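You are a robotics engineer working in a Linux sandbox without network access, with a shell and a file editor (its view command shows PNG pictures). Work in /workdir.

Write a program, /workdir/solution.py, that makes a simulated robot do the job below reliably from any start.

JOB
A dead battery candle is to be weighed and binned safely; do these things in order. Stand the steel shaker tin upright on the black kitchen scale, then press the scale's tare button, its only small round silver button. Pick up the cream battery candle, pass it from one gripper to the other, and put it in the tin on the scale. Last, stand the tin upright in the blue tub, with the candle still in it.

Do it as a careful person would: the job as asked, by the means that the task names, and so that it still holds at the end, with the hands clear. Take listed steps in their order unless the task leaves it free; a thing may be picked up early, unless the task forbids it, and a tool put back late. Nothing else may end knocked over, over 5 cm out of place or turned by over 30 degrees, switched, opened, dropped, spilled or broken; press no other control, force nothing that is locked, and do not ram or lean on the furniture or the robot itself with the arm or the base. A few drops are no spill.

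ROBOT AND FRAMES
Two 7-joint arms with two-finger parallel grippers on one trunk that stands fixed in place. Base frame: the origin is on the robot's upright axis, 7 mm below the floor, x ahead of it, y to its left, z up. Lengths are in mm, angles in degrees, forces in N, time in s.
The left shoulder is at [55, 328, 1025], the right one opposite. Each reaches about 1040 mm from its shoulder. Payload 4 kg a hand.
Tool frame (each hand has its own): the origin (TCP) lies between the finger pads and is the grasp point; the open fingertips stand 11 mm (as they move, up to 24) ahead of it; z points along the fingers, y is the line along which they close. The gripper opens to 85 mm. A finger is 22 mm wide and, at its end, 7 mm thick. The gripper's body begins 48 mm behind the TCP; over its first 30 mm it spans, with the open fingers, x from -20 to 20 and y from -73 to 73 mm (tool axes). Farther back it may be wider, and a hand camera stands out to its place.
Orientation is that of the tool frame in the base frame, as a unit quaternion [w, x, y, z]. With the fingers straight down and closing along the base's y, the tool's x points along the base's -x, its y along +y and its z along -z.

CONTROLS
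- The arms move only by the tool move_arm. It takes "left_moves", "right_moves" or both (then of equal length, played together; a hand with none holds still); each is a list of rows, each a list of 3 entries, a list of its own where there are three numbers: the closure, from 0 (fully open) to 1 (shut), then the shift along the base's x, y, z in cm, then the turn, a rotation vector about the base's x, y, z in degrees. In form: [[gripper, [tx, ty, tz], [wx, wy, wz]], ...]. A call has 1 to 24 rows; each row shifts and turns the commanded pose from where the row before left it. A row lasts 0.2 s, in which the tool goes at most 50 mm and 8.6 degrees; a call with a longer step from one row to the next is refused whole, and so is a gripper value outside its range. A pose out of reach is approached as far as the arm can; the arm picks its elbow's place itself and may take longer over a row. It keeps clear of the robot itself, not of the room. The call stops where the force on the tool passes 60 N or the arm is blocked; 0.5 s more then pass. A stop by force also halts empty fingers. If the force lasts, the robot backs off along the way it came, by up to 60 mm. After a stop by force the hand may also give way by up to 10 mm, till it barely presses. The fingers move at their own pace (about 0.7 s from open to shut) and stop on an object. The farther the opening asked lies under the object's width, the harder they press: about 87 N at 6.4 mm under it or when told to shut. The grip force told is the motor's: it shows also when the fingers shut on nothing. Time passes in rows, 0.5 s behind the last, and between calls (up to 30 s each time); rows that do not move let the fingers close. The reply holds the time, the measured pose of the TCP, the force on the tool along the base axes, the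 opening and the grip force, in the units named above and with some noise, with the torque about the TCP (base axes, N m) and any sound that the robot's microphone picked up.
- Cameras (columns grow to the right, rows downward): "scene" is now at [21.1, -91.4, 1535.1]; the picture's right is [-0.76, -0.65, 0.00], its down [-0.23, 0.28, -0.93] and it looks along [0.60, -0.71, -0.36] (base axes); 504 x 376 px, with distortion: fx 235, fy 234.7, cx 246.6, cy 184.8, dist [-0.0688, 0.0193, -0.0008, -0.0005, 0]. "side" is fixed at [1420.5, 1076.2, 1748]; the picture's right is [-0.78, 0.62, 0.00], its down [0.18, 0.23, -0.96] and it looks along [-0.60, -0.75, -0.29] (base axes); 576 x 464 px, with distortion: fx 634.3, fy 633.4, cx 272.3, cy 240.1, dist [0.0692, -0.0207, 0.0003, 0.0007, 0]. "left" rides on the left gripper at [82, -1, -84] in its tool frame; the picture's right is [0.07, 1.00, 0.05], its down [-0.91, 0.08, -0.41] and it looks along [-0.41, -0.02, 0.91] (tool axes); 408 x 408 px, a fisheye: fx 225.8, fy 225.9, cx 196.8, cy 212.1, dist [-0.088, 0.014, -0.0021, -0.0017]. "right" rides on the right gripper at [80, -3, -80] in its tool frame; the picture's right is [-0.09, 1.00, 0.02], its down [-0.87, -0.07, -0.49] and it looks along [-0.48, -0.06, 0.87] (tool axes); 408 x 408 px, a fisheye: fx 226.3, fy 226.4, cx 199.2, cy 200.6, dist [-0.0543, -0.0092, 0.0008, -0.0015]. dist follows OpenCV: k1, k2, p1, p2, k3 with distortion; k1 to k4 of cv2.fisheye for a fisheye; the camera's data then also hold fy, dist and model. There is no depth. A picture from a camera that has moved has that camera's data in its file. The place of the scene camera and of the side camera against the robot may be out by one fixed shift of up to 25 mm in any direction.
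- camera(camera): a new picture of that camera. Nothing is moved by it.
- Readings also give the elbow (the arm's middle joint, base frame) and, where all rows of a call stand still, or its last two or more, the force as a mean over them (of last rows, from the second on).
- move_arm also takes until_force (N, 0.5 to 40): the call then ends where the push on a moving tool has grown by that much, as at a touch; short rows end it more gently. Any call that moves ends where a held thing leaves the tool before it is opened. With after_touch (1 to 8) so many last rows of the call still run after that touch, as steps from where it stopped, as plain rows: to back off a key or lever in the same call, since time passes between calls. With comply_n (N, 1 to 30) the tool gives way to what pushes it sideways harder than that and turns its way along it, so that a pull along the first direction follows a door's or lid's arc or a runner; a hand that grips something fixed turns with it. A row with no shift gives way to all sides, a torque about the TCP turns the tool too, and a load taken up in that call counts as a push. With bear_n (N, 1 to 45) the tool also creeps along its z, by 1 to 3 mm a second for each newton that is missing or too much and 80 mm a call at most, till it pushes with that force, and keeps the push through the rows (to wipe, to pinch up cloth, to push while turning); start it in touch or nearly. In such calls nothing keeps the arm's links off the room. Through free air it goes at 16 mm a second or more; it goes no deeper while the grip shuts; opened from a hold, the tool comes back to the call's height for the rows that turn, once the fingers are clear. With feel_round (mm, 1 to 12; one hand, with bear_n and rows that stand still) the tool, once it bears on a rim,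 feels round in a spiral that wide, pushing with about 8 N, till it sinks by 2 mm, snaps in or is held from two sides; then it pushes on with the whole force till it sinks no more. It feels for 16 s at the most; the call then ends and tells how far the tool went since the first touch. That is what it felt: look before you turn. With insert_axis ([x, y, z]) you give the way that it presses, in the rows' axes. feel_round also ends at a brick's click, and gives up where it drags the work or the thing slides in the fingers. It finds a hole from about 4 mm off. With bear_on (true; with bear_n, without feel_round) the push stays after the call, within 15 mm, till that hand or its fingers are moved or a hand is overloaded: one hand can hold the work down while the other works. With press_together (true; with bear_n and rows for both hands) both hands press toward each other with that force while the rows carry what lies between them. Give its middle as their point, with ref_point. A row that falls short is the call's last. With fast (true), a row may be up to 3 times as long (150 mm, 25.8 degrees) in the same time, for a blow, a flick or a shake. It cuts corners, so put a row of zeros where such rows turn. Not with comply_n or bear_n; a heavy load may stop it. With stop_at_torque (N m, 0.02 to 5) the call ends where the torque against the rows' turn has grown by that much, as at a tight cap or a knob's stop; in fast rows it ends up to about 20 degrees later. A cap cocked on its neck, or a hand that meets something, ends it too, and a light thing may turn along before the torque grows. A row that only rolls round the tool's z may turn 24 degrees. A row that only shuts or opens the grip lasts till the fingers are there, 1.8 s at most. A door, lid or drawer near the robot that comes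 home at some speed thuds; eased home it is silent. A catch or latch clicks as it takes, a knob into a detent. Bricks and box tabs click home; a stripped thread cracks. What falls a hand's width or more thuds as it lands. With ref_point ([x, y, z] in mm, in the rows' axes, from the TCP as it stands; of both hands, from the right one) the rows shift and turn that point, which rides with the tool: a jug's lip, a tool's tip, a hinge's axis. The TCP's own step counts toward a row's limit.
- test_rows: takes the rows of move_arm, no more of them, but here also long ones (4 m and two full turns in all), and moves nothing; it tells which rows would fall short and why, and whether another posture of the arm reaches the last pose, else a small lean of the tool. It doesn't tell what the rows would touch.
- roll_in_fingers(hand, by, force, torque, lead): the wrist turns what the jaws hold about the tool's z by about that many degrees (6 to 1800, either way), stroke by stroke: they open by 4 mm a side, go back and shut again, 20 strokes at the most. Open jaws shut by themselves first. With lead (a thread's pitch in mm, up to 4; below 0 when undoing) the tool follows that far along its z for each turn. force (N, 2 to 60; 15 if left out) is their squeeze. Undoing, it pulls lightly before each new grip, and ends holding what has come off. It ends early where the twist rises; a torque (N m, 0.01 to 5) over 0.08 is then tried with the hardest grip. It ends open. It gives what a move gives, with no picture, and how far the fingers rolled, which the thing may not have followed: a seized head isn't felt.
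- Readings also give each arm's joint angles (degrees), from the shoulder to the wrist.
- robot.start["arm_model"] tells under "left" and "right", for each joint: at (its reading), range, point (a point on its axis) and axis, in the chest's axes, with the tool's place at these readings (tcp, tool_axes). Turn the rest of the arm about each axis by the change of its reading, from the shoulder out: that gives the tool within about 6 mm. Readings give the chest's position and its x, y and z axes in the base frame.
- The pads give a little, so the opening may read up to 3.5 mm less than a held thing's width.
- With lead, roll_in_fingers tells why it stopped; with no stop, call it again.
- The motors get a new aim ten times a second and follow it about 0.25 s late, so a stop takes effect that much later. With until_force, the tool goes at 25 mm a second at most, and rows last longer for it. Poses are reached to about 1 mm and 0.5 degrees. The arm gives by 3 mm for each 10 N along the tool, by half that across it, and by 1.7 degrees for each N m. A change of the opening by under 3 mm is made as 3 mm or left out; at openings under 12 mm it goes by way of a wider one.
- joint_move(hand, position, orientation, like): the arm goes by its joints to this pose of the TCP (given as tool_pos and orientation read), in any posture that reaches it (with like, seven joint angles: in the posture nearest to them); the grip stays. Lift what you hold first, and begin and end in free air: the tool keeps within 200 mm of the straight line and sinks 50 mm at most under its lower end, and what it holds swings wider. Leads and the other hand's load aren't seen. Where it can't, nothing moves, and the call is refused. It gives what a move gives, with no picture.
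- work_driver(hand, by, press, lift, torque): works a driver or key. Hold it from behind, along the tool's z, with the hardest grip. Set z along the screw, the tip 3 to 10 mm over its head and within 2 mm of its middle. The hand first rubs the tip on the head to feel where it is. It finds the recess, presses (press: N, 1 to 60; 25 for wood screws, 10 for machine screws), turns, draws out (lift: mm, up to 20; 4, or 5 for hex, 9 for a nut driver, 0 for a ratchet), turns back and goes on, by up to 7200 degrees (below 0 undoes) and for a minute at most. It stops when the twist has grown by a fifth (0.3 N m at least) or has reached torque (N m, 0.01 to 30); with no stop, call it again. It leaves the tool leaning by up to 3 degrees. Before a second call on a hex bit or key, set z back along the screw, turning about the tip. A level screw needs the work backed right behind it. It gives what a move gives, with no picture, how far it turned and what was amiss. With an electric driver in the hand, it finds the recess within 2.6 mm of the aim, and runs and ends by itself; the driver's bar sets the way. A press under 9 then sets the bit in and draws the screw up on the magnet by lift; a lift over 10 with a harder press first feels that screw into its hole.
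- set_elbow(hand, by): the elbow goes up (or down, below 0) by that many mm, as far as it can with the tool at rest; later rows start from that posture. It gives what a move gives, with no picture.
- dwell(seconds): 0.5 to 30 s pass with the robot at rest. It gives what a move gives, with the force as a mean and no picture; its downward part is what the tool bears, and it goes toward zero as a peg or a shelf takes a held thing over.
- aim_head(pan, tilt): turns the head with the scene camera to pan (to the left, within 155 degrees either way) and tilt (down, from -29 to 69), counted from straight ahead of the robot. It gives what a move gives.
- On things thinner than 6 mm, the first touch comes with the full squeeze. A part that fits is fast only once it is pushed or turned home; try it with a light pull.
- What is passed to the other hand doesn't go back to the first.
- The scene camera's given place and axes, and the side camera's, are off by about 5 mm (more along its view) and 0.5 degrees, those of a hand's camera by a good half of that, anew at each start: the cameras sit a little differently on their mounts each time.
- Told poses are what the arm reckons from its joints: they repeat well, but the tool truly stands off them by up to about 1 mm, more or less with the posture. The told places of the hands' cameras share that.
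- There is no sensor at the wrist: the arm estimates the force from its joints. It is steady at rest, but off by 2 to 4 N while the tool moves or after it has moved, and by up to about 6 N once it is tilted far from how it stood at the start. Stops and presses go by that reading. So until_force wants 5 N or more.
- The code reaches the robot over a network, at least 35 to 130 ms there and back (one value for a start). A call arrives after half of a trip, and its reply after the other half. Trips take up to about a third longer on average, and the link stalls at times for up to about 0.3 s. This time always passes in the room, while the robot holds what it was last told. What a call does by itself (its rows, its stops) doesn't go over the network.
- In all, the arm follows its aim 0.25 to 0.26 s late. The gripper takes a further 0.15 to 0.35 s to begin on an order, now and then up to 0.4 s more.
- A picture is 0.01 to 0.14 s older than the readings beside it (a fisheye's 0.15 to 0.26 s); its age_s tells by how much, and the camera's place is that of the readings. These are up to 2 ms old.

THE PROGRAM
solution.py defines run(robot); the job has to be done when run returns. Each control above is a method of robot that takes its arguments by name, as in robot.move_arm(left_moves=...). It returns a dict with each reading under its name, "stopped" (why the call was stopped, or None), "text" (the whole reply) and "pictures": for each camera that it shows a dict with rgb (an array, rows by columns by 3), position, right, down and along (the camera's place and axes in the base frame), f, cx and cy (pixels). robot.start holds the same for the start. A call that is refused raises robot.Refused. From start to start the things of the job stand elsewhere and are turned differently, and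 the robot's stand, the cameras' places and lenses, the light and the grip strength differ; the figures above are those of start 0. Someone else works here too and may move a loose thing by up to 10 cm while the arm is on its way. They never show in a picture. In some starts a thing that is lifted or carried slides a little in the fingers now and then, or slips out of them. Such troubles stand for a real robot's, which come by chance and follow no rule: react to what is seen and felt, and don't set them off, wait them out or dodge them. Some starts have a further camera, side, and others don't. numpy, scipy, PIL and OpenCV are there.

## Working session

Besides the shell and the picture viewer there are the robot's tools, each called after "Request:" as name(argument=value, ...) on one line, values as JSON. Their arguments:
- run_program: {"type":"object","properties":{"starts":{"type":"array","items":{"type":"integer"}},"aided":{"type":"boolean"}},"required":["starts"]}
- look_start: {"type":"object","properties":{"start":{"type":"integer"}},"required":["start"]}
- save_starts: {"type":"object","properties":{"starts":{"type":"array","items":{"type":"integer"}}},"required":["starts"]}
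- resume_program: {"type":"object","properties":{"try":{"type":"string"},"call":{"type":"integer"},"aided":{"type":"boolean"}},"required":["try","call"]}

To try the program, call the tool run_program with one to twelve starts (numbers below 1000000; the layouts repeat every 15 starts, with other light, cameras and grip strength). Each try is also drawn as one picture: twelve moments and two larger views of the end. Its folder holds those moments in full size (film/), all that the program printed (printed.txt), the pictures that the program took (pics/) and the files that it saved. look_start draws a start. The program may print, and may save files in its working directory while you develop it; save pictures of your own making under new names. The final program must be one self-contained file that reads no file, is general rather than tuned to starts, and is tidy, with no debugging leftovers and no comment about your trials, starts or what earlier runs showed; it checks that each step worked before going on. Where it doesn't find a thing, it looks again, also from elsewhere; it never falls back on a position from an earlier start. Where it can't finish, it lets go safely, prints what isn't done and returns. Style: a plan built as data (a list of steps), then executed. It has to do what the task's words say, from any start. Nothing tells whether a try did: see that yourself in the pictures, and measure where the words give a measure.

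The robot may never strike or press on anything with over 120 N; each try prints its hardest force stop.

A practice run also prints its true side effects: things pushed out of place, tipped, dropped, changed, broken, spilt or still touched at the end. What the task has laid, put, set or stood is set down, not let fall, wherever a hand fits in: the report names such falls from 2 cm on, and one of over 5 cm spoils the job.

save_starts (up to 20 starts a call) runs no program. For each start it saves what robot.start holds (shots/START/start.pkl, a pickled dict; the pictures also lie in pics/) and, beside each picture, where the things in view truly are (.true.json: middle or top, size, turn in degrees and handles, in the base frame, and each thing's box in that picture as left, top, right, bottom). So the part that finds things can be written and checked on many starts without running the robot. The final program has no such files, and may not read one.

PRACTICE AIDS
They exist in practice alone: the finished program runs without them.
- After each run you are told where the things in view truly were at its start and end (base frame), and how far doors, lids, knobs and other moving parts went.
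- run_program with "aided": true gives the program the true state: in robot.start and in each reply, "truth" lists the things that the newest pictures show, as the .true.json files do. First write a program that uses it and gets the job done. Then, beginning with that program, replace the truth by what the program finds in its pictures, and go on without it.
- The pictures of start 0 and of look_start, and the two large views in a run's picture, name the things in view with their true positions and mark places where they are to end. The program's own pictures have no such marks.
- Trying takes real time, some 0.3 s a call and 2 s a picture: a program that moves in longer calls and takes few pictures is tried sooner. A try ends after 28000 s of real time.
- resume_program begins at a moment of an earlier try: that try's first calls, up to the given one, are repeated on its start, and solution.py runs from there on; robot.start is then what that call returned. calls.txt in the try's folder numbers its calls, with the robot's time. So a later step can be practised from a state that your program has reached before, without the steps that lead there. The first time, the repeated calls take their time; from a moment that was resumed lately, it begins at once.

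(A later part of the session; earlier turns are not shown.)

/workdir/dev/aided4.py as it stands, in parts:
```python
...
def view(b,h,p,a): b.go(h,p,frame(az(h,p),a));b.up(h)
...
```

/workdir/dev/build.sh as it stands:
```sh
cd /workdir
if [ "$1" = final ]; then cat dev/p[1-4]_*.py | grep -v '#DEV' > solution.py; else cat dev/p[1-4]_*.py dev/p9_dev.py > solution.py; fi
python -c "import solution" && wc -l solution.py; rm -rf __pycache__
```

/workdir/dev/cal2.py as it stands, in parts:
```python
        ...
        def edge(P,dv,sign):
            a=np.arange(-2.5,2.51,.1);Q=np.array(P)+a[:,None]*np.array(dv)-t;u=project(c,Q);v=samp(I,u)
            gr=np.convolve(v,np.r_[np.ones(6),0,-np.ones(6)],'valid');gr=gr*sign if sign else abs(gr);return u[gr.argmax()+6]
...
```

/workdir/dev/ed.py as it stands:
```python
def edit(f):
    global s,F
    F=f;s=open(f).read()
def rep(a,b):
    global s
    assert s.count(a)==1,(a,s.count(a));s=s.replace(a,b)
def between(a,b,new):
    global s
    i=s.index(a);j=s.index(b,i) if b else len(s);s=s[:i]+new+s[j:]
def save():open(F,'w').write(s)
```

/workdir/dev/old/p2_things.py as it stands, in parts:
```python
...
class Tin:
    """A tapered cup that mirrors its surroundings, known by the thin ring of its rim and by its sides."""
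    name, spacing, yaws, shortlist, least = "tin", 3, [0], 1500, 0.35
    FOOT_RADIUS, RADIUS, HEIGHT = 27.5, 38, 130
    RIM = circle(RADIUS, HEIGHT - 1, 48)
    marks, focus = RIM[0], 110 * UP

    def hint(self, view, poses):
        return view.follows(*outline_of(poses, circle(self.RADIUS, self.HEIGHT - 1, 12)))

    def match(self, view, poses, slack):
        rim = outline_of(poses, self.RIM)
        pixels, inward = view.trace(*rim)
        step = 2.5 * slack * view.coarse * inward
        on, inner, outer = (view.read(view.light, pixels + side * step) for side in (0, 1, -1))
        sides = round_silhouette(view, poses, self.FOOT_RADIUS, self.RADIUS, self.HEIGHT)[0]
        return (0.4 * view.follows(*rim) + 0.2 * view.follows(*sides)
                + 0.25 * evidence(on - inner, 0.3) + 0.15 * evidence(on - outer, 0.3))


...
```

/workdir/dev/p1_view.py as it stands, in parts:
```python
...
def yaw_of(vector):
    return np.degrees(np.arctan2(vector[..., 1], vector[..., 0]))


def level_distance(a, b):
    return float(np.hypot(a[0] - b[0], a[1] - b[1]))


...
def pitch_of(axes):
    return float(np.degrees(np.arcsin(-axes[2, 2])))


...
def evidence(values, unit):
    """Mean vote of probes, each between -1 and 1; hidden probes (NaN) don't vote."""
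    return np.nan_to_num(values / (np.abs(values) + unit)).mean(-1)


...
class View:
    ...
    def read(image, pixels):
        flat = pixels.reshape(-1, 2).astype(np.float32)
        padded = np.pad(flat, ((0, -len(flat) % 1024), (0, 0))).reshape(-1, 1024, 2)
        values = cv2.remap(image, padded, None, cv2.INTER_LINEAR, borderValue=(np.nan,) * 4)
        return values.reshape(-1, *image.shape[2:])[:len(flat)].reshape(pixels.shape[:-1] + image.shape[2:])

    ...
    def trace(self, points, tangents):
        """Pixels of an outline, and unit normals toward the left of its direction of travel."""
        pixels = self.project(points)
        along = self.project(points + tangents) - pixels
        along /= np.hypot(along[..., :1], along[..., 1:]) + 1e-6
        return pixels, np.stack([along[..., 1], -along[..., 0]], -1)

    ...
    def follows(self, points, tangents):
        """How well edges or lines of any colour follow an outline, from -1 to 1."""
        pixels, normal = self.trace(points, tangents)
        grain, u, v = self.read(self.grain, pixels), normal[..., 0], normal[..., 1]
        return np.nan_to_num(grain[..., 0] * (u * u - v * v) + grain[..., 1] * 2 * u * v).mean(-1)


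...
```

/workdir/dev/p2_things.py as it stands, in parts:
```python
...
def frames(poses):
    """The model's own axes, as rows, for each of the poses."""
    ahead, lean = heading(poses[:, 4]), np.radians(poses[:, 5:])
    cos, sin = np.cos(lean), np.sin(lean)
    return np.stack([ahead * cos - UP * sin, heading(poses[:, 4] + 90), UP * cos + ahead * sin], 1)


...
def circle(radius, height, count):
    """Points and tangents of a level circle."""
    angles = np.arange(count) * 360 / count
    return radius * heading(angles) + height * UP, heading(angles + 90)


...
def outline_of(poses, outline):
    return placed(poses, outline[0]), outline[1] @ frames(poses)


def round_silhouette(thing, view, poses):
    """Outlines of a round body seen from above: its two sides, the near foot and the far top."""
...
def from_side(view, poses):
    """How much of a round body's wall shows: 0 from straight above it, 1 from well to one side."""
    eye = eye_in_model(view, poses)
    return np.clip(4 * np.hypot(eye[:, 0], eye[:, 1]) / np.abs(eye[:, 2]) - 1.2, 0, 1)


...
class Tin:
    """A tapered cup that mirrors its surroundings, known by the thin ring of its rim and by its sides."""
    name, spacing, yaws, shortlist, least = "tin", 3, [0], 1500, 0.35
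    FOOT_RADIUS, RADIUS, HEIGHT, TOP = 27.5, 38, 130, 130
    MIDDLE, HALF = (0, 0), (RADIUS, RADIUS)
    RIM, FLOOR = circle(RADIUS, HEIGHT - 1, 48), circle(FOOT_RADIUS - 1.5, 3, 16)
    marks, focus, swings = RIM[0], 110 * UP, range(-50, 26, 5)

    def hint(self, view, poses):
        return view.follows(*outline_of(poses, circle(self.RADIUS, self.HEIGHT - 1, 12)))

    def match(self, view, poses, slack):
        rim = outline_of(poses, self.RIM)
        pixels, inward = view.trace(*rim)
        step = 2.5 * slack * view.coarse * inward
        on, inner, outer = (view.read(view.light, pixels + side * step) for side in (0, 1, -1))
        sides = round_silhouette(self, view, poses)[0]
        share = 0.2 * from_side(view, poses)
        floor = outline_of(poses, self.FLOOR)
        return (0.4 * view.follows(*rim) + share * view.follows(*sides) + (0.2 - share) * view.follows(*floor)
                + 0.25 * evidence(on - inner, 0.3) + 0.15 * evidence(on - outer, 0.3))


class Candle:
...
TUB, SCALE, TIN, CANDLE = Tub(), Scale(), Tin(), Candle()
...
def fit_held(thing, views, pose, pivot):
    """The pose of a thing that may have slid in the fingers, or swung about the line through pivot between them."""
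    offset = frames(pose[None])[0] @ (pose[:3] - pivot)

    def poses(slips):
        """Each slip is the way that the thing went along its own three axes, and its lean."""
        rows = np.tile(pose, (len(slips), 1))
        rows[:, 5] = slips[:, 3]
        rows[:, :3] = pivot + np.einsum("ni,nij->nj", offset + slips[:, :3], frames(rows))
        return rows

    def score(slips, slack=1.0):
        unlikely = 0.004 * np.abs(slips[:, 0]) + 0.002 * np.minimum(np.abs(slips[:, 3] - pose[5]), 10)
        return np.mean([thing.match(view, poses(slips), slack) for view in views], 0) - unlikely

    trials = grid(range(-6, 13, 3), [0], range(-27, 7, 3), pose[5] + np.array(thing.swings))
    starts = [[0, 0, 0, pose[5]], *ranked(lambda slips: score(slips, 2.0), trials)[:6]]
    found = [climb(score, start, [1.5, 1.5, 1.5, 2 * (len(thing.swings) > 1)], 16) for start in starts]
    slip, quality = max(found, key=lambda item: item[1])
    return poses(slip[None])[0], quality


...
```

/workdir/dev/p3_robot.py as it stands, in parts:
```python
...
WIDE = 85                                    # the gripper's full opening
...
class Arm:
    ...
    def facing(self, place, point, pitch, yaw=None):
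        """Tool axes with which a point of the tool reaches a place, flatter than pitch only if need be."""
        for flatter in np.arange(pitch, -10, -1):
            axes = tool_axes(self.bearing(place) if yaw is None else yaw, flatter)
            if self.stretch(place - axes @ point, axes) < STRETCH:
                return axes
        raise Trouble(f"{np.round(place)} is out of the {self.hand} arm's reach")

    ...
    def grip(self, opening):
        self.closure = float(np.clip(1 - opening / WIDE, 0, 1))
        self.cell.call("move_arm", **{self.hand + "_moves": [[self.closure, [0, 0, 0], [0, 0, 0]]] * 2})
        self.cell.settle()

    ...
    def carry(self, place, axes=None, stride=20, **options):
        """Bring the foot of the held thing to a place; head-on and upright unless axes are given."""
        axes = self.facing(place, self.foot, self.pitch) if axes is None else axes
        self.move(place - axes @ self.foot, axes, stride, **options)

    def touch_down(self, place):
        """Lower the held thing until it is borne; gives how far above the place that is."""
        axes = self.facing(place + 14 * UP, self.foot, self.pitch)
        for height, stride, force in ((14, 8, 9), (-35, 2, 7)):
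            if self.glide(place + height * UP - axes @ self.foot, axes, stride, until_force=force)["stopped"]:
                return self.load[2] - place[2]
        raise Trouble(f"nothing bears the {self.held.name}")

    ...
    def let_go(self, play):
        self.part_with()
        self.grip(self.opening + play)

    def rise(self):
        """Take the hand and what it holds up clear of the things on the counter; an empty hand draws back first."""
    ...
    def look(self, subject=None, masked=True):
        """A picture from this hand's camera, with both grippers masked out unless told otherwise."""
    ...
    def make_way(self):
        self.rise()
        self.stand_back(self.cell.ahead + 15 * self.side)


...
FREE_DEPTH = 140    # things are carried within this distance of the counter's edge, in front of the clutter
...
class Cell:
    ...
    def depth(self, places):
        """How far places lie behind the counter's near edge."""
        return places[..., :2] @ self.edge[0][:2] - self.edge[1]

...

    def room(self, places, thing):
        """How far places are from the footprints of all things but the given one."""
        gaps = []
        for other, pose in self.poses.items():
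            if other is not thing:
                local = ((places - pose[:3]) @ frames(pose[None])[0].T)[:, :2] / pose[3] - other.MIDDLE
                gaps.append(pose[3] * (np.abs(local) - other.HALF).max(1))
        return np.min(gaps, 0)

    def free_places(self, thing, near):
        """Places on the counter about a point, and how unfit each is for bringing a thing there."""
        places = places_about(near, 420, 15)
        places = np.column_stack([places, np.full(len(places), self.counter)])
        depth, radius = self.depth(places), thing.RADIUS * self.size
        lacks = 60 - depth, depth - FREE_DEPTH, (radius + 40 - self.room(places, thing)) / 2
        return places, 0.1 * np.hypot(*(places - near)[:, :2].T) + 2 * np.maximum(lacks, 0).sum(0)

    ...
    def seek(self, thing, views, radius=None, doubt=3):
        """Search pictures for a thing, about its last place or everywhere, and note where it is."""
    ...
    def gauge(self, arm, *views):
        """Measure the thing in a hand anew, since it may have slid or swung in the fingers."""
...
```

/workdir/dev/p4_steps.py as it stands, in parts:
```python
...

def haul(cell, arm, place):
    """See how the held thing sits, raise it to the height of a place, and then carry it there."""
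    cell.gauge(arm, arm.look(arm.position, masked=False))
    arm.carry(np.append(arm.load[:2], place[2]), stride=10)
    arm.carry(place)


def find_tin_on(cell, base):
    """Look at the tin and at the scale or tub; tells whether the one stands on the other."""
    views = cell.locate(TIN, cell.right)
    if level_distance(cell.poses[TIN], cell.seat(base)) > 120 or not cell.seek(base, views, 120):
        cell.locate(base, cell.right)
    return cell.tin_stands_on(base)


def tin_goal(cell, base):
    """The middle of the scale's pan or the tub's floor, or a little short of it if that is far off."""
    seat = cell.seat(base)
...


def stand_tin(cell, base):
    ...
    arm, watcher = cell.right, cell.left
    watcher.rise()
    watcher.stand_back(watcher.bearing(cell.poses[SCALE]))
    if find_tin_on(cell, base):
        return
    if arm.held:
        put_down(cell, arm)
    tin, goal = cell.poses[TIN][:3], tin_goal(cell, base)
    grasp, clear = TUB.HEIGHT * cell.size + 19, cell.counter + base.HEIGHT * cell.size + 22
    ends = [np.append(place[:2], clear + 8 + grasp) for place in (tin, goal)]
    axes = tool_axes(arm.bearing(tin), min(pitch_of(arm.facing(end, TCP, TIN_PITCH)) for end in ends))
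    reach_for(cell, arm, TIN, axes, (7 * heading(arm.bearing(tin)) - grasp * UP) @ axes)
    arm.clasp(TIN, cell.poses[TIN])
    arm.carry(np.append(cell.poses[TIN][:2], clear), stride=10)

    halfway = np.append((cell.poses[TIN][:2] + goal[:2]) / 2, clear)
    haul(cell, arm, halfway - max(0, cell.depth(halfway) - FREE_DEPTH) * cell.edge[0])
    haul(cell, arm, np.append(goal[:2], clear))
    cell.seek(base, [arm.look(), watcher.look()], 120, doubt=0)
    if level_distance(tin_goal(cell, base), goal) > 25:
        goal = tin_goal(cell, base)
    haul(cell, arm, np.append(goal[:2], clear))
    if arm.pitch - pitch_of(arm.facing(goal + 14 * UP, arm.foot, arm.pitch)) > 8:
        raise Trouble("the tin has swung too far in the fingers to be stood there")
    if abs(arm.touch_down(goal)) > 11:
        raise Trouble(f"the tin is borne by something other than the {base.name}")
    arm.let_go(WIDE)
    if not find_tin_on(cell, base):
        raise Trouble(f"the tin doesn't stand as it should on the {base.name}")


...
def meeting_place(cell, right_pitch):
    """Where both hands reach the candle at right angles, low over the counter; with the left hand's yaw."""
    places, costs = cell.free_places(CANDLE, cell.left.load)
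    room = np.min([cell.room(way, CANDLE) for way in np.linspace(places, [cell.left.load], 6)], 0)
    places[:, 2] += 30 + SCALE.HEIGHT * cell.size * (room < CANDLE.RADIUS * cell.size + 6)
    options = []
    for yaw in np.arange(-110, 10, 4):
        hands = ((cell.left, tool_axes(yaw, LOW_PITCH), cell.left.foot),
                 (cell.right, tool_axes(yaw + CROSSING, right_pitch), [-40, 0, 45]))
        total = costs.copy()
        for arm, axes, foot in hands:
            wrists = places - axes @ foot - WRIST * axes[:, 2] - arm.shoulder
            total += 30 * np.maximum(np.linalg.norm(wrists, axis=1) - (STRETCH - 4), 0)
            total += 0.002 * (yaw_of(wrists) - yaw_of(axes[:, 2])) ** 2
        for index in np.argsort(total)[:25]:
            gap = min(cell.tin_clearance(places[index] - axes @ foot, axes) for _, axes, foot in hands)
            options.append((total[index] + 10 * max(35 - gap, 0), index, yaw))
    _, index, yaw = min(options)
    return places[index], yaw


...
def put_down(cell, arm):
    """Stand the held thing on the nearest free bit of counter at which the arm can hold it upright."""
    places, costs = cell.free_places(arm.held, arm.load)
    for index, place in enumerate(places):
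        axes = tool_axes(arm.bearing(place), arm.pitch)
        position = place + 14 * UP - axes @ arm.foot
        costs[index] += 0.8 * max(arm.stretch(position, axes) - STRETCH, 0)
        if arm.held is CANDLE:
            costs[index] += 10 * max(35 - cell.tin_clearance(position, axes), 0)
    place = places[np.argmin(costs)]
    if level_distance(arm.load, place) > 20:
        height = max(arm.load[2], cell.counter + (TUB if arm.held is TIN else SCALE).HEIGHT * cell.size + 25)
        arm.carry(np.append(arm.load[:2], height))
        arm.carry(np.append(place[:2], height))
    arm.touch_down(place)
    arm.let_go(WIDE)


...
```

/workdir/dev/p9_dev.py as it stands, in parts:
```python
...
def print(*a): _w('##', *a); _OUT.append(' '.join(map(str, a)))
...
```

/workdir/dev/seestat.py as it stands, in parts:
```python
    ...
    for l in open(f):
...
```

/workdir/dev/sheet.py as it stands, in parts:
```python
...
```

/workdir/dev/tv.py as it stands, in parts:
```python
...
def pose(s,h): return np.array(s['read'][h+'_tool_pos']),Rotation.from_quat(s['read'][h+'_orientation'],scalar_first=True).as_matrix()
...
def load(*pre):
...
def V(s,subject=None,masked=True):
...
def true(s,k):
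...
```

```bash
cd /workdir && grep -n "SEE clasp tin" -A22 runs/019_start101/log.txt | cut -c1-210 | head -30; echo ......; grep -n "SEE clasp candle" -A28 runs/019_start101/log.txt | cut -c1-210; echo ......;  grep -n "SEE clasp tin" -A16 runs/019_start100/log.txt | cut -c1-330 | head -18
```

```text
54:SEE clasp tin pic 17 [ 833.1 -435.8  953.3] err [ 1.1 -0.8 -0.7  0. ] q 18.10 -0.2
55-59 stand_tin/carry/move/glide r 84.9 [825.8, -435.0, 1077.2] q [-8, 32, 0, 87, -1, -3, 2] F [0.7, -0.9, 1.6] op 67.1 17.6  
56-61 PIC 18 right stand_tin/haul/look tin[832, -435, 1053]/0 dle[860, 143, 991]/0 ale[843, -221, 962]/0
57-SEE gauge tin pic 18 [ 832.6 -436.   992.3] err [ 0.6 -1.   0.3  0.1] q 0.64 [-0.   0.3  0.1 -0. ]
58-62 stand_tin/haul/carry/move/glide r 87.1 [825.8, -435.2, 1077.1] q [-8, 32, 0, 87, -1, -3, 2] F [0.7, -1.8, 1.0] op 67.1 17.7  
59-64 stand_tin/haul/carry/move/glide r 90.4 [827.0, -327.2, 1077.4] q [0, 32, 0, 89, -2, -4, 2] F [0.6, -2.6, 2.6] op 69.7 17.5  
60-66 PIC 19 right stand_tin/haul/look tin[815, -330, 1018]/9 dle[860, 143, 991]/0 ale[843, -221, 962]/0
61-SEE gauge tin pic 19 [ 902.1 -331.5 1015.5] err [ 87.1  -1.5  64.5 -46.4] q 0.26 [ 68.   -4.4  22.7 -55.3]
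62-## Trying to stand the tin on the scale: the tin doesn't sit as it should in the right hand
63-67 let_go_safely/grip l 92.7 [466.6, 6.1, 1253.8] q [36, -6, -1, 97, -1, 34, 0] F [0.5, -0.9, -2.1] op 85.1 0.0  
64-69 let_go_safely/grip l 94.7 [466.6, 6.1, 1253.8] q [36, -6, -1, 97, -1, 34, 0] F [0.5, -0.7, -2.1] op 85.1 0.1  
65-71 let_go_safely/put_down/carry/move/glide r 97.0 [826.8, -326.6, 1127.6] q [0, 28, 0, 84, -2, 4, 2] F [-0.9, -0.6, -0.5] op 69.7 18.0  
66-73 let_go_safely/put_down/carry/move/glide r 99.5 [813.0, -386.5, 1129.4] q [-4, 27, 0, 87, -2, 2, 2] F [0.0, -0.2, 0.6] op 69.7 17.0  
67-75 let_go_safely/put_down/touch_down/glide r 104.1 [812.1, -386.7, 1077.1] q [-5, 30, -1, 92, -1, -5, 2] F [1.5, -1.4, 1.4] op 70.0 17.5 stopped in row 9 (right hand): the force on the tool changed by as muc
68-76 let_go_safely/put_down/let_go/grip r 105.4 [812.2, -386.8, 1076.8] q [-5, 30, 0, 91, -2, -4, 2] F [1.1, -1.0, 1.0] op 85.1 0.1  
69-78 let_go_safely/grip r 107.4 [812.2, -386.9, 1076.9] q [-5, 30, 0, 91, -2, -4, 2] F [1.1, -1.0, 1.1] op 85.1 0.1  
70-80 let_go_safely/rise/move/glide r 110.0 [754.0, -382.6, 1106.3] q [-5, 21, -1, 100, -2, -4, 2] F [1.3, -1.0, 0.7] op 85.1 0.0  
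71-82 let_go_safely/rise/move/glide r 111.9 [754.1, -382.7, 1142.5] q [-3, 19, 0, 96, -2, 1, 2] F [1.7, -1.3, 1.2] op 85.1 0.0  
72-84 let_go_safely/grip r 113.9 [754.3, -382.6, 1143.3] q [-3, 19, 0, 96, -2, 1, 2] F [0.3, -1.3, 0.7] op 85.1 0.0  
73-86 stand_tin/stand_back/travel l 115.7 [466.4, 5.2, 1253.9] q [36, -6, -1, 97, 0, 34, 0] F [0.2, 0.0, -2.5] op 85.1 0.0  
74-87 stand_tin/find_tin_on/locate/inspect/travel r 118.0 [677.4, -478.6, 1143.0] q [-11, 12, 2, 96, -2, 18, 1] F [0.5, -2.4, 0.7] op 85.1 0.1  
75-89 PIC 20 right stand_tin/find_tin_on/locate/inspect/look tin[804, -388, 1015]/0 dle[860, 143, 991]/0 ale[843, -221, 962]/0
76-90 stand_tin/find_tin_on/locate/inspect/travel r 120.7 [692.5, -273.6, 1142.9] q [4, 12, -1, 96, 2, 18, -2] F [0.3, -1.2, 3.3] op 85.1 0.0  
--
102:SEE clasp tin pic 28 [ 804.7 -388.8  953.3] err [ 0.7 -0.8 -0.7  0. ] q 18.30 0.6
103-119 stand_tin/carry/move/glide r 150.6 [797.5, -388.2, 1077.5] q [-5, 28, 0, 95, 0, -6, 1] F [-1.2, -1.4, -0.6] op 68.0 17.6  
104-121 PIC 29 right stand_tin/haul/look tin[804, -388, 1053]/0 dle[860, 143, 991]/0 ale[843, -221, 962]/0
105-SEE gauge tin pic 29 [ 804.1 -388.8  992.3] err [ 0.1 -0.8  0.3  0.3] q 0.61 [-0.4 -0.   0.4  0.3]
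106-122 stand_tin/haul/carry/move/glide r 152.8 [797.6, -388.2, 1077.5] q [-5, 28, 0, 95, 0, -7, 1] F [-1.0, -0.9, -0.7] op 68.0 17.6  
107-124 stand_tin/haul/carry/move/glide r 155.4 [823.6, -304.1, 1077.4] q [1, 31, 0, 90, -1, -5, 1] F [0.4, -1.7, 1.3] op 68.0 17.7  
......
179:SEE clasp candle pic 46 [859.9 142.5 953.3] err [-0.1 -0.5 -0.7  0. ] q 18.10 -0.5
180-210 pick_up_candle/carry/move/glide l 255.5 [844.5, 146.4, 994.6] q [13, 44, 0, 91, 0, -25, 0] F [-1.1, -2.4, -3.6] op 38.9 17.8  
181-## Done: pick up the candle
182-212 pass_candle/carry/move/glide l 257.5 [844.3, 146.7, 1004.0] q [12, 43, 0, 90, 1, -24, 0] F [0.3, -1.1, -5.0] op 38.9 17.4  
183-214 pass_candle/carry/move/glide l 261.2 [803.0, 122.6, 1005.3] q [-33, 70, -74, 83, 63, 8, 5] F [1.5, 0.6, -4.1] op 38.9 16.6  
184-216 pass_candle/travel r 264.7 [686.5, 42.2, 1141.6] q [24, 31, 0, 60, -20, 49, 30] F [0.7, -1.6, 1.3] op 85.1 0.0  
185-217 pass_candle/grip r 266.2 [686.4, 42.3, 1142.0] q [24, 31, 0, 60, -20, 50, 30] F [0.8, -1.5, 0.2] op 55.3 0.2  
186-219 pass_candle/move/glide r 269.1 [786.5, 88.4, 1073.3] q [25, 51, 1, 35, -19, 54, 28] F [0.0, 0.6, 2.3] op 55.3 0.2  
187-221 PIC 47 left pass_candle/look tin[858, -217, 1031]/0 dle[812, 113, 992]/1 ale[843, -221, 962]/0
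188-222 PIC 48 right pass_candle/look tin[858, -217, 1031]/0 dle[812, 113, 992]/1 ale[843, -221, 962]/0
189-SEE gauge candle pic 48 [812.1 113.  953.5] err [ 0.1 -0.  -0.5  1. ] q 0.70 [  1.4  -1.4 -30.5   0. ]
190-## Trying to pass the candle to the other hand: too little of the candle stands out of the left hand
191-223 let_go_safely/grip r 272.0 [786.4, 88.3, 1073.8] q [25, 51, 1, 35, -19, 54, 28] F [-0.1, 0.5, 1.0] op 69.1 0.1  
192-225 let_go_safely/rise/move/glide r 275.0 [756.5, 56.5, 1121.5] q [23, 43, 0, 43, -19, 55, 29] F [0.0, -0.9, 1.0] op 69.1 0.0  
193-227 let_go_safely/rise/move/glide r 276.8 [756.2, 56.7, 1140.8] q [23, 43, 1, 38, -18, 60, 27] F [1.4, 0.7, 2.6] op 69.1 0.0  
194-229 let_go_safely/grip r 279.2 [756.3, 57.0, 1141.9] q [23, 43, 0, 38, -19, 60, 27] F [0.6, 0.6, 2.0] op 85.1 0.1  
195-231 let_go_safely/put_down/touch_down/glide l 284.0 [799.2, 115.6, 1019.5] q [12, 38, -5, 97, -2, -26, 5] F [0.4, -0.2, -3.9] op 38.9 17.2  
196-232 let_go_safely/put_down/touch_down/glide l 287.1 [799.8, 115.7, 1003.6] q [13, 40, -4, 98, -3, -29, 5] F [0.0, -0.2, -2.5] op 38.9 17.4 stopped in row 13 (left hand): the force on the tool changed by as 
197-233 let_go_safely/put_down/let_go/grip l 288.8 [800.0, 115.7, 1003.4] q [13, 40, -4, 98, -3, -28, 5] F [-1.0, -1.5, -2.2] op 85.1 0.0  
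198-235 let_go_safely/grip l 290.9 [800.0, 115.7, 1003.6] q [13, 40, -4, 98, -3, -28, 5] F [-1.0, -1.6, -2.0] op 85.1 0.0  
199-237 let_go_safely/rise/move/glide l 293.7 [740.3, 133.2, 1026.3] q [12, 32, -5, 109, -3, -32, 4] F [1.0, -0.5, -2.5] op 85.1 0.1  
200-239 let_go_safely/rise/move/glide l 295.9 [741.0, 132.5, 1132.4] q [15, 21, -1, 101, -6, -12, 7] F [0.8, -1.2, -17.1] op 84.8 0.1  
201-241 let_go_safely/rise/move/glide l 297.7 [740.0, 133.0, 1135.9] q [14, 21, -2, 100, -5, -11, 6] F [1.8, -2.8, -19.9] op 84.4 0.1  
202-243 let_go_safely/rise/move/glide l 299.5 [738.7, 133.4, 1136.3] q [13, 21, -3, 100, -5, -10, 6] F [3.5, -3.2, -20.9] op 84.1 0.0  
203-## While drawing back: the left arm stays 6 mm short of its aim
204-REFUSED <genexpr>/pick_up_candle/stand_back/travel it found no way there; nothing moved
205-## Trying to pick up the candle: it found no way there; nothing moved
206-245 <genexpr>/let_go_safely/grip r 301.6 [753.3, 60.0, 1163.8] q [22, 43, 0, 36, -20, 61, 27] F [-1.3, 1.8, 18.9] op 86.8 1.6  
207-247 <genexpr>/let_go_safely/grip r 303.6 [753.3, 60.0, 1163.6] q [22, 43, 0, 36, -20, 61, 27] F [-1.3, 1.7, 18.9] op 86.8 1.7  
......
54:SEE clasp tin pic 17 [ 811.1 -415.6  968.5] err [ 0.1 -0.6 -1.5  0. ] q 56.50 0.5
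55-59 stand_tin/carry/move/glide r 90.3 [803.6, -415.2, 1093.1] q [-6, 28, 0, 92, -1, -3, 1] F [-0.4, 3.0, 1.6] op 68.7 23.5  
56-61 PIC 18 right stand_tin/haul/look tin[811, -415, 1067]/0 dle[730, 82, 1008]/0 ale[819, -198, 979]/0
57-SEE gauge tin pic 18 [ 809.  -415.6 1003. ] err [-2.  -0.6 -2.   1.4] q 0.57 [-2.2 -0.2 -4.2  1.3]
58-62 stand_tin/haul/carry/move/glide r 92.6 [801.8, -414.0, 1098.0] q [-7, 28, 0, 93, -1, -5, 1] F [0.2, 3.0, 1.8] op 68.7 87.0  
59-64 stand_tin/haul/carry/move/glide r 96.0 [810.0, -309.3, 1096.3] q [1, 28, 0, 92, -1, -6, 2] F [-1.3, 3.8, 3.7] op 60.3 0.2 stopped in row 6 (right hand): the held thing left the tool; the commanded pose is now the measured one ['stopped in row 6 (right hand): the held thing left the tool; the commanded pose is now the measu
60-## Trying to stand the tin on the scale: the tin has left the right hand
61-65 let_go_safely/grip r 97.3 [809.9, -309.3, 1096.6] q [1, 28, 0, 92, -1, -6, 2] F [-1.6, 4.3, 3.8] op 74.3 0.1  
62-67 let_go_safely/rise/move/glide r 100.2 [751.1, -311.1, 1123.2] q [0, 20, -1, 101, -1, -6, 2] F [-3.3, 3.0, 2.9] op 74.3 0.2  
63-69 let_go_safely/rise/move/glide r 102.2 [750.9, -311.7, 1159.5] q [0, 17, -1, 97, -1, 0, 2] F [-1.4, 2.1, 2.8] op 74.3 0.1  
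64-71 let_go_safely/grip r 104.7 [750.7, -311.5, 1159.9] q [0, 17, -1, 97, -1, 0, 2] F [-1.1, 2.1, 2.5] op 85.3 0.0  
65-73 let_go_safely/grip l 106.8 [473.4, 14.3, 1268.9] q [34, -6, -1, 94, -1, 37, 1] F [1.4, -1.5, -1.3] op 85.3 0.1  
66-75 let_go_safely/grip l 109.0 [473.4, 14.3, 1268.9] q [34, -6, -1, 94, -1, 37, 1] F [1.2, -1.4, -1.3] op 85.3 0.0  
67-77 stand_tin/stand_back/travel l 111.0 [473.4, 14.3, 1268.9] q [34, -6, -1, 94, -1, 37, 1] F [1.1, -1.6, -1.2] op 85.3 0.0  
68-78 stand_tin/find_tin_on/locate/inspect/travel r 112.9 [685.4, -416.0, 1160.3] q [-6, 11, 2, 94, -2, 21, 2] F [-0.8, 1.9, 2.4] op 85.3 0.1  
69-80 PIC 19 right stand_tin/find_tin_on/locate/inspect/look tin[755, -309, 1031]/0 dle[730, 82, 1008]/0 ale[819, -198, 979]/0
70-81 stand_tin/find_tin_on/locate/inspect/travel r 115.9 [680.3, -210.1, 1160.0] q [7, 11, -3, 94, 1, 20, -1] F [-0.6, 1.2, 3.6] op 85.3 0.0  
--
```

```bash
cd /workdir && export OMP_NUM_THREADS=1; python dev/seestat.py 019 | cut -c1-200 | grep -E "slide|gauge"; grep -h "SEE gauge tin" runs/018_start55/log.txt; cat dev/tv.py; python dev/sheet.py 018_start55 "[52,53,54,57]" 4 400
```

```text
slide? 019_start100 tin 63 [17.1  2.8 -3.5 -7.8] err [17.4  2.8 -5.  -7.8]
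slide? 019_start100 tin 64 [-4.8  1.4 -0.3  3. ] err [ 3.2 -0.7 -0.6 11.1]
slide? 019_start101 tin 19 [ 68.   -4.4  22.7 -55.3] err [ 87.1  -1.5  64.5 -46.4]
slide? 019_start101 candle 48 [  1.4  -1.4 -30.5   0. ] err [ 0.1 -0.  -0.5  1. ]
slide? 019_start102 tin 22 [-5.7  0.1  0.9  2.6] err [-3.7 -0.5 -1.1  3.4]
slide? 019_start103 tin 53 [15.6  5.1 -0.6 -8.2] err [16.1  5.2 -1.8 -8.1]
slide? 019_start103 tin 57 [-5.4  1.6  1.9  2.7] err [ 2.6 -0.6  2.6  8.4]
slide? 019_start109 tin 53 [12.4  4.5 -4.  -5.9] err [12.5  5.2 -3.2 -5.7]
slide? 019_start110 tin 58 [ 21.2   3.5  -3.  -11. ] err [ 22.4   3.4  -3.6 -11.1]
slide? 019_start110 tin 62 [-14.7   4.7   3.6   7.9] err [-3.7 -0.1  2.8 18.4]
slide? 019_start111 tin 24 [ -0.2  -0.1 -10.8   0.1] err [ 2.2 -0.7  0.3 -0.2]
1 gauge tin stand_tin/haul 39 q 0.26(101:19) 0.56(100:32) med 0.61 | xy 87.1(101:19) 4.2(106:22) z 64.5 a 46.4
4 gauge candle pass_candle/pass_candle 12 q 0.48(109:37) 0.50(108:37) med 0.58 | xy 1.4(100:47) 1.3(109:37) z 3.5 a 1.0
6 gauge tin stand_tin/haul 33 q 0.53(100:63) 0.53(105:53) med 0.59 | xy 22.7(110:58) 17.6(100:63) z 5.0 a 18.4
SEE gauge tin pic 18 [ 811.3 -412.2 1007.6] err [ 0.3  1.8 -1.4  0.8] q 0.60 [-1.6 -0.1  1.   0.6]
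SEE gauge tin pic 19 [ 805.4 -335.  1007. ] err [1.4 2.  0.  0.9] q 0.63 [ 0.1  0.1 -0.  -0.1]
SEE gauge tin pic 22 [ 798.1 -258.2 1006.6] err [ 1.1  1.8 -1.4  0.8] q 0.61 [ 0.6 -0.3 -0.5 -0.1]
SEE gauge tin pic 53 [ 847.9 -196.7 1055.9] err [12.9  3.3 -2.1 -6.2] q 0.57 [10.8  1.8 -0.4 -6.2]
SEE gauge tin pic 54 [ 799.4 -452.6 1059. ] err [-5.6  2.4  4.  12.5] q 0.64 [-10.9   1.2   1.7   6.2]
SEE gauge tin pic 57 [ 801.5 -710.8 1056.2] err [ 2.5  1.2 -1.8  0.1] q 0.67 [ 0.3  0.6  0.2 -0. ]
import sys,os,pickle,time,glob;sys.path.insert(0,'dev')
from sheet import sheet
for f in('p1_view','p2_things'):
    exec(compile(open(f'dev/{f}.py').read(),f'dev/{f}.py','exec'))
np.set_printoptions(precision=2,suppress=True,linewidth=170)
def pose(s,h): return np.array(s['read'][h+'_tool_pos']),Rotation.from_quat(s['read'][h+'_orientation'],scalar_first=True).as_matrix()
try:CAL=pickle.load(open('/tmp/cal4.pkl','rb'))
except Exception:CAL={}
def load(*pre):
    for d in sorted(sum((glob.glob(f'runs/{p}*/shots.pkl') for p in pre),[])):
        n=d.split('/')[1];S=pickle.load(open(d,'rb'));T={}
        for s in S[::-1]:T.update({t['name']:t for t in s['truth']})
        for i,s in enumerate(S):
            T.update({t['name']:t for t in s['truth']});s['T']=dict(T);s['run']=n;s['i']=i
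        for h in('left','right'):
            if (n,h) not in CAL:
                s=next(s for s in S if s['cam']==h);CAL[n,h]=mount_error(s['pic'],*pose(s,h));pickle.dump(CAL,open('/tmp/cal4.pkl','wb'))
        yield n,S
def V(s,subject=None,masked=True):
    h=s['cam']
    if h not in('left','right'):return View(s['pic'])
    p,R=pose(s,h)
    return View(s['pic'],R@CAL[s['run'],h],[p+q@R.T for q in gripper_parts(min(85,s['read'][h+'_opening']))] if masked else (),subject)
def sel(S,*tags,cam=None): return [s for s in S if s['tag'] in tags and cam in(None,s['cam'])]
def true(s,k):
    T=s['T'];sc=T['kitchen scale'];size=sc['size'][1]/220
    if k is SCALE:
        x=np.array([*sc['centre'][:2],sc['foot_top_z'][0],size,sc['yaw'],0]);x[:3]=spot(x,[-1,-86,0]);return x
    if k is TUB:t=T['blue tub'];return np.array([*t.get('top',t.get('centre'))[:2],sc['foot_top_z'][0],size,t['yaw'],0])
    t=T['small shaker tin' if k is TIN else 'battery candle'];return np.array([*t['centre'][:2],t['foot_top_z'][0],size,0,0])
def draw(v,pts=(),gam=.7,crop=None,z=2):
    im=(255*(v.picture['rgb']/255.)**gam).astype(np.uint8);im[np.isnan(v.veil),1]=110
    im=cv2.resize(im,None,fx=z,fy=z,interpolation=cv2.INTER_CUBIC)
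    for P,c in zip(pts,((0,255,0),(255,0,255),(0,255,255),(255,255,0))):
        for u in v.project(np.array(P,float).reshape(-1,3)):cv2.circle(im,tuple(int(a) for a in np.clip((u+.5)*z,-9,9999)),z//2+1,c,-1)
    if crop is not None:
        P,r=crop;u=v.project(np.array([P],float))[0];r=int(r*v.picture['f']/np.linalg.norm(P-v.eye)*z)
        im=cv2.getRectSubPix(im,(2*r,2*r),tuple(float(a) for a in np.clip(u*z,0,np.array(im.shape[1::-1])-1)))
    return im
```

View /workdir/v/s.png

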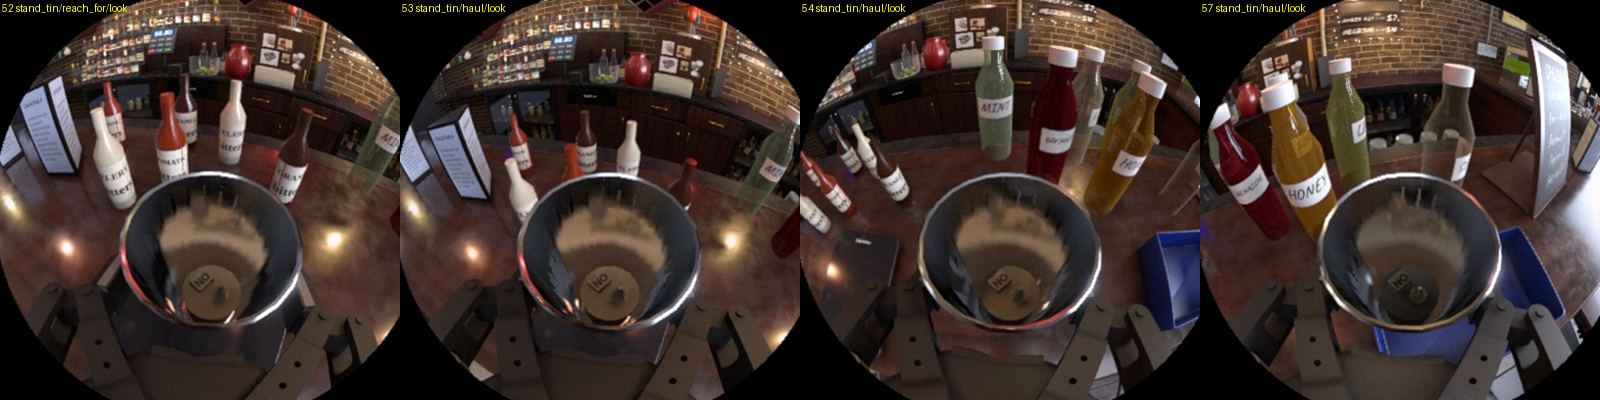

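```bash
cd /workdir && export OMP_NUM_THREADS=1; cat > /tmp/g.py <<'E'
exec(open('dev/tv.py').read())
def nofloor(self, view, poses, slack):
    rim = outline_of(poses, self.RIM)
    pixels, inward = view.trace(*rim)
    step = 2.5 * slack * view.coarse * inward
    on, inner, outer = (view.read(view.light, pixels + side * step) for side in (0, 1, -1))
    sides = round_silhouette(self, view, poses)[0]
    share = 0.2 * from_side(view, poses)
    return (0.6-share) * view.follows(*rim) + share * view.follows(*sides) + 0.25 * evidence(on - inner, 0.3) + 0.15 * evidence(on - outer, 0.3)
old=Tin.match;R={}
for n,S in load('019'):
    hs=[s for s in S if s['tag']=='stand_tin/haul/look']
    for s in (hs[0],hs[-3]):
        if s['T']['small shaker tin']['tilt']>1: continue
        p,A=pose(s,'right');t=true(s,TIN);t[4]=yaw_of(A[:,2]);v=V(s,p,False);out=[]
        for m in (old,nofloor):
            Tin.match=m;x,q=fit_held(TIN,[v],t,p);out.append(np.r_[(x-t)[[0,1,2,5]],q])
        print(n,s['i'],*[np.round(o,1) for o in out],'%.2f'%q)
E
python /tmp/g.py
```

```text
019_start100 18 [-2.5 -0.5  0.1  1.4  0.6] [-1.7 -0.6 -0.2  1.   0.7] 0.67
019_start100 63 [16.8  2.6 -3.  -7.9  0.5] [ 0.9 -0.2 -1.8  0.   0.6] 0.65
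019_start101 18 [-0.4 -0.8  1.1  0.4  0.6] [-1.4 -0.7  1.2  0.9  0.7] 0.70
019_start101 29 [ 0.  -0.8  1.   0.3  0.6] [-1.5 -0.6  1.1  1.   0.7] 0.69
019_start102 18 [ 1.  -0.  -2.2  0.2  0.7] [ 0.4  0.  -2.2  0.5  0.7] 0.73
019_start102 56 [-3.5 -1.3 -0.1  2.2  0.6] [-1.1 -1.1 -0.7  1.2  0.7] 0.65
019_start103 18 [-0.4 -0.9 -0.7  0.8  0.6] [-2.8 -1.  -0.2  1.9  0.7] 0.69
019_start103 53 [16.1  5.2 -2.1 -8.1  0.6] [-0.3  0.  -1.1  0.8  0.7] 0.71
019_start104 18 [ 0.5  0.1 -1.   0.2  0.6] [ 0.2  0.1 -1.   0.3  0.7] 0.67
019_start104 53 [-0.6  0.9 -0.1  0.8  0.5] [-0.5  0.9 -0.2  0.8  0.7] 0.67
019_start105 18 [ 0.5 -0.7  1.1 -0.   0.6] [ 0.1 -0.   1.   0.4  0.6] 0.64
019_start105 53 [ 0.8 -1.2  0.8 -0.   0.5] [-1.5  0.8  1.1  1.3  0.6] 0.64
019_start106 18 [-1.4 -1.6  0.3  1.2  0.6] [-2.4 -1.7  0.5  1.6  0.7] 0.70
019_start106 53 [ 4.8 -0.1 -1.1 -1.5  0.5] [ 1.6 -0.8 -0.8  0.   0.7] 0.66
019_start107 18 [-2.6 -0.5  0.3  1.7  0.7] [-3.  -0.4  0.3  1.9  0.7] 0.75
019_start107 53 [-0.8 -0.5  0.5  0.6  0.6] [-0.8 -0.5  0.3  0.6  0.7] 0.68
019_start108 18 [-0.7 -0.1 -0.2  0.4  0.7] [-0.8 -0.1 -0.3  0.5  0.8] 0.76
019_start108 53 [ 1.1  0.3 -0.8  0.   0.6] [-2.9 -0.  -0.4  1.8  0.7] 0.67
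019_start109 18 [-0.3 -0.1 -0.3  0.4  0.6] [-0.3 -0.  -0.3  0.4  0.7] 0.69
019_start109 53 [12.3  5.2 -2.3 -5.8  0.6] [ 0.1  1.1 -0.8  0.5  0.7] 0.68
019_start110 23 [ 1.3 -1.  -0.3 -0.   0.6] [-2.1 -0.9  0.1  1.5  0.6] 0.62
019_start110 58 [ 21.8   3.4  -2.1 -11.    0.5] [ 1.  -0.2 -1.5 -0.   0.6] 0.64
019_start111 23 [ 1.  -1.  -0.  -0.   0.6] [ 1.1 -1.1 -0.1 -0.   0.7] 0.69
019_start111 58 [ 1.5  0.7 -0.1  0.1  0.6] [ 0.9  0.5 -0.   0.3  0.7] 0.66
```

```bash
cd /workdir && export OMP_NUM_THREADS=1 && python - <<'E'
exec(open('dev/ed.py').read())
edit('dev/p2_things.py')
rep("    RIM, FLOOR = circle(RADIUS, HEIGHT - 1, 48), circle(FOOT_RADIUS - 1.5, 3, 16)\n","    RIM = circle(RADIUS, HEIGHT - 1, 48)\n")
rep('''        floor = outline_of(poses, self.FLOOR)
        return (0.4 * view.follows(*rim) + share * view.follows(*sides) + (0.2 - share) * view.follows(*floor)
''','''        return ((0.6 - share) * view.follows(*rim) + share * view.follows(*sides)
''')
rep("range(-27, 7, 3)","range(-39, 7, 3)")
save()
edit('dev/p3_robot.py')
between('    def room(self','    def free_places','''    def gap(self, places, thing):
        """How far places are from a thing's footprint."""
        pose = self.poses[thing]
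        local = ((places - pose[:3]) @ frames(pose[None])[0].T)[..., :2] / pose[3] - thing.MIDDLE
        return pose[3] * (np.abs(local) - thing.HALF).max(-1)

    def room(self, places, thing):
        """How far places are from the footprints of all things but the given one."""
        return np.min([self.gap(places, other) for other in self.poses if other is not thing], 0)

    def hurdle(self, thing, start, ends):
        """The top of the highest support that a thing passes on the straight way(s) from start."""
        ways, radius = np.linspace(start + 0 * ends, ends, 9), thing.RADIUS * self.size
        heights = [base.HEIGHT * (self.gap(ways, base).min(0) < radius + 12) for base in (SCALE, TUB)]
        return self.counter + self.size * np.max(heights, 0)

''')
save()
edit('dev/p4_steps.py')
between('def haul(','def find_tin_on(','''def skim(cell, arm, place):
    """Carry the held thing to above a place, no higher than is needed to clear what lies on the way."""
    height = cell.hurdle(arm.held, arm.load, place) + 22
    if abs(arm.load[2] - height) > 3:
        arm.carry(np.append(arm.load[:2], height), stride=10)
    arm.carry(np.append(place[:2], height), stride=14)


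''')
rep('''    grasp, clear = TUB.HEIGHT * cell.size + 19, cell.counter + base.HEIGHT * cell.size + 22
    ends = [np.append(place[:2], clear + 8 + grasp) for place in (tin, goal)]
''','''    grasp = TUB.HEIGHT * cell.size + 19
    ends = [np.append(place[:2], cell.hurdle(TIN, tin, goal) + 30 + grasp) for place in (tin, goal)]
''')
between('''    arm.carry(np.append(cell.poses[TIN][:2], clear), stride=10)''','''    if arm.pitch - pitch_of(arm.facing(goal''','''
    for place in np.linspace(arm.load, goal, int(level_distance(arm.load, goal) / 120) + 2)[1:-1]:
        skim(cell, arm, place - max(0, cell.depth(place) - FREE_DEPTH) * cell.edge[0])
        cell.gauge(arm, arm.look(arm.position, masked=False))
    cell.seek(base, [arm.look(), watcher.look()], 120, doubt=0)
    if level_distance(tin_goal(cell, base), goal) > 25:
        goal = tin_goal(cell, base)
    skim(cell, arm, goal)
    cell.gauge(arm, arm.look(arm.position, masked=False))
    skim(cell, arm, goal)
''')
between('''    room = np.min([cell.room(way, CANDLE)''','''    options = []
    for yaw in np.arange(-110''','''    places[:, 2] = cell.hurdle(CANDLE, cell.left.load, places) + 30
''')
between('''        height = max(arm.load[2], cell.counter + (TUB if''','''    arm.touch_down(place)
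    arm.let_go(WIDE)''','''        skim(cell, arm, place)
''')
save()
E
grep -n "def put_down" -A42 dev/p4_steps.py
```

```text
343:def put_down(cell, arm):
344-    """Stand the held thing on the nearest free bit of counter at which the arm can hold it upright."""
345-    places, costs = cell.free_places(arm.held, arm.load)
346-    for index, place in enumerate(places):
347-        axes = tool_axes(arm.bearing(place), arm.pitch)
348-        position = place + 14 * UP - axes @ arm.foot
349-        costs[index] += 0.8 * max(arm.stretch(position, axes) - STRETCH, 0)
350-        if arm.held is CANDLE:
351-            costs[index] += 10 * max(35 - cell.tin_clearance(position, axes), 0)
352-    place = places[np.argmin(costs)]
353-    if level_distance(arm.load, place) > 20:
354-        skim(cell, arm, place)
355-    arm.touch_down(place)
356-    arm.let_go(WIDE)
357-
358-
359-def let_go_safely(cell, keeps=None):
360-    """Set down what is held, unless it is the thing to keep, and lift both hands clear."""
361-    if cell.edge is None:
362-        return
363-    for arm in sorted((cell.right, cell.left), key=lambda arm: arm.held is not None):
364-        try:
365-            if arm.held is CANDLE and arm is cell.right:
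366-                arm.rise()
367-            if arm.held is not keeps and arm.held:
368-                put_down(cell, arm)
369-        except (Trouble, cell.robot.Refused) as trouble:
370-            print(f"While setting down: {trouble}")
371-        try:
372-            if not arm.held:
373-                arm.grip(arm.opening + 14 * (arm.closure < 1))
374-                arm.rise()
375-                arm.grip(WIDE)
376-        except (Trouble, cell.robot.Refused) as trouble:
377-            print(f"While drawing back: {trouble}")
378-
379-
380-# ----------------------------------------------------------------------------------------- plan
381-
382-# After a try that fails, the hands let go of all but `keeps`, and the steps in `repairs` run before the next try.
383-Step = namedtuple("Step", "words action arguments tries repairs keeps", defaults=((), 4, (), None))
384-
385-TIN_ON_SCALE = Step("stand the tin on the scale", stand_tin, (SCALE,), tries=5)
```

```bash
cd /workdir && export OMP_NUM_THREADS=1 && python - <<'E'
exec(open('dev/ed.py').read())
edit('dev/p4_steps.py')
between('def skim(','def find_tin_on(','''def skim(cell, arm, place):
    """Carry the held thing to above a place, lifting it no higher than is needed to clear what lies on the way."""
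    height = cell.hurdle(arm.held, arm.load, place) + 22
    if arm.load[2] < height - 3:
        arm.carry(np.append(arm.load[:2], height), stride=10)
    arm.carry(np.append(place[:2], arm.load[2]), stride=14)


''')
between('''    for place in np.linspace(arm.load, goal''','''    if arm.pitch - pitch_of(arm.facing(goal''','''    route = np.linspace(arm.load, goal, int(level_distance(arm.load, goal) / 120) + 2)[1:]
    route[:-1] -= np.maximum(cell.depth(route[:-1]) - FREE_DEPTH, 0)[:, None] * cell.edge[0]
    for place in route:
        skim(cell, arm, place)
        cell.gauge(arm, arm.look(arm.position, masked=False))
    cell.seek(base, [arm.look(), watcher.look()], 120, doubt=0)
    if level_distance(tin_goal(cell, base), goal) > 25:
        goal = tin_goal(cell, base)
    skim(cell, arm, goal)
''')
rep('''                arm.grip(arm.opening + 14 * (arm.closure < 1))
                arm.rise()
                arm.grip(WIDE)
''','''                arm.grip(arm.opening + 25 * (arm.closure < 1))
                arm.make_way()
                arm.grip(WIDE)
''')
rep('and lift both hands clear.','and take the hands clear, one after the other.')
save()
E
sh dev/build.sh
```

```text
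1298 solution.py
```

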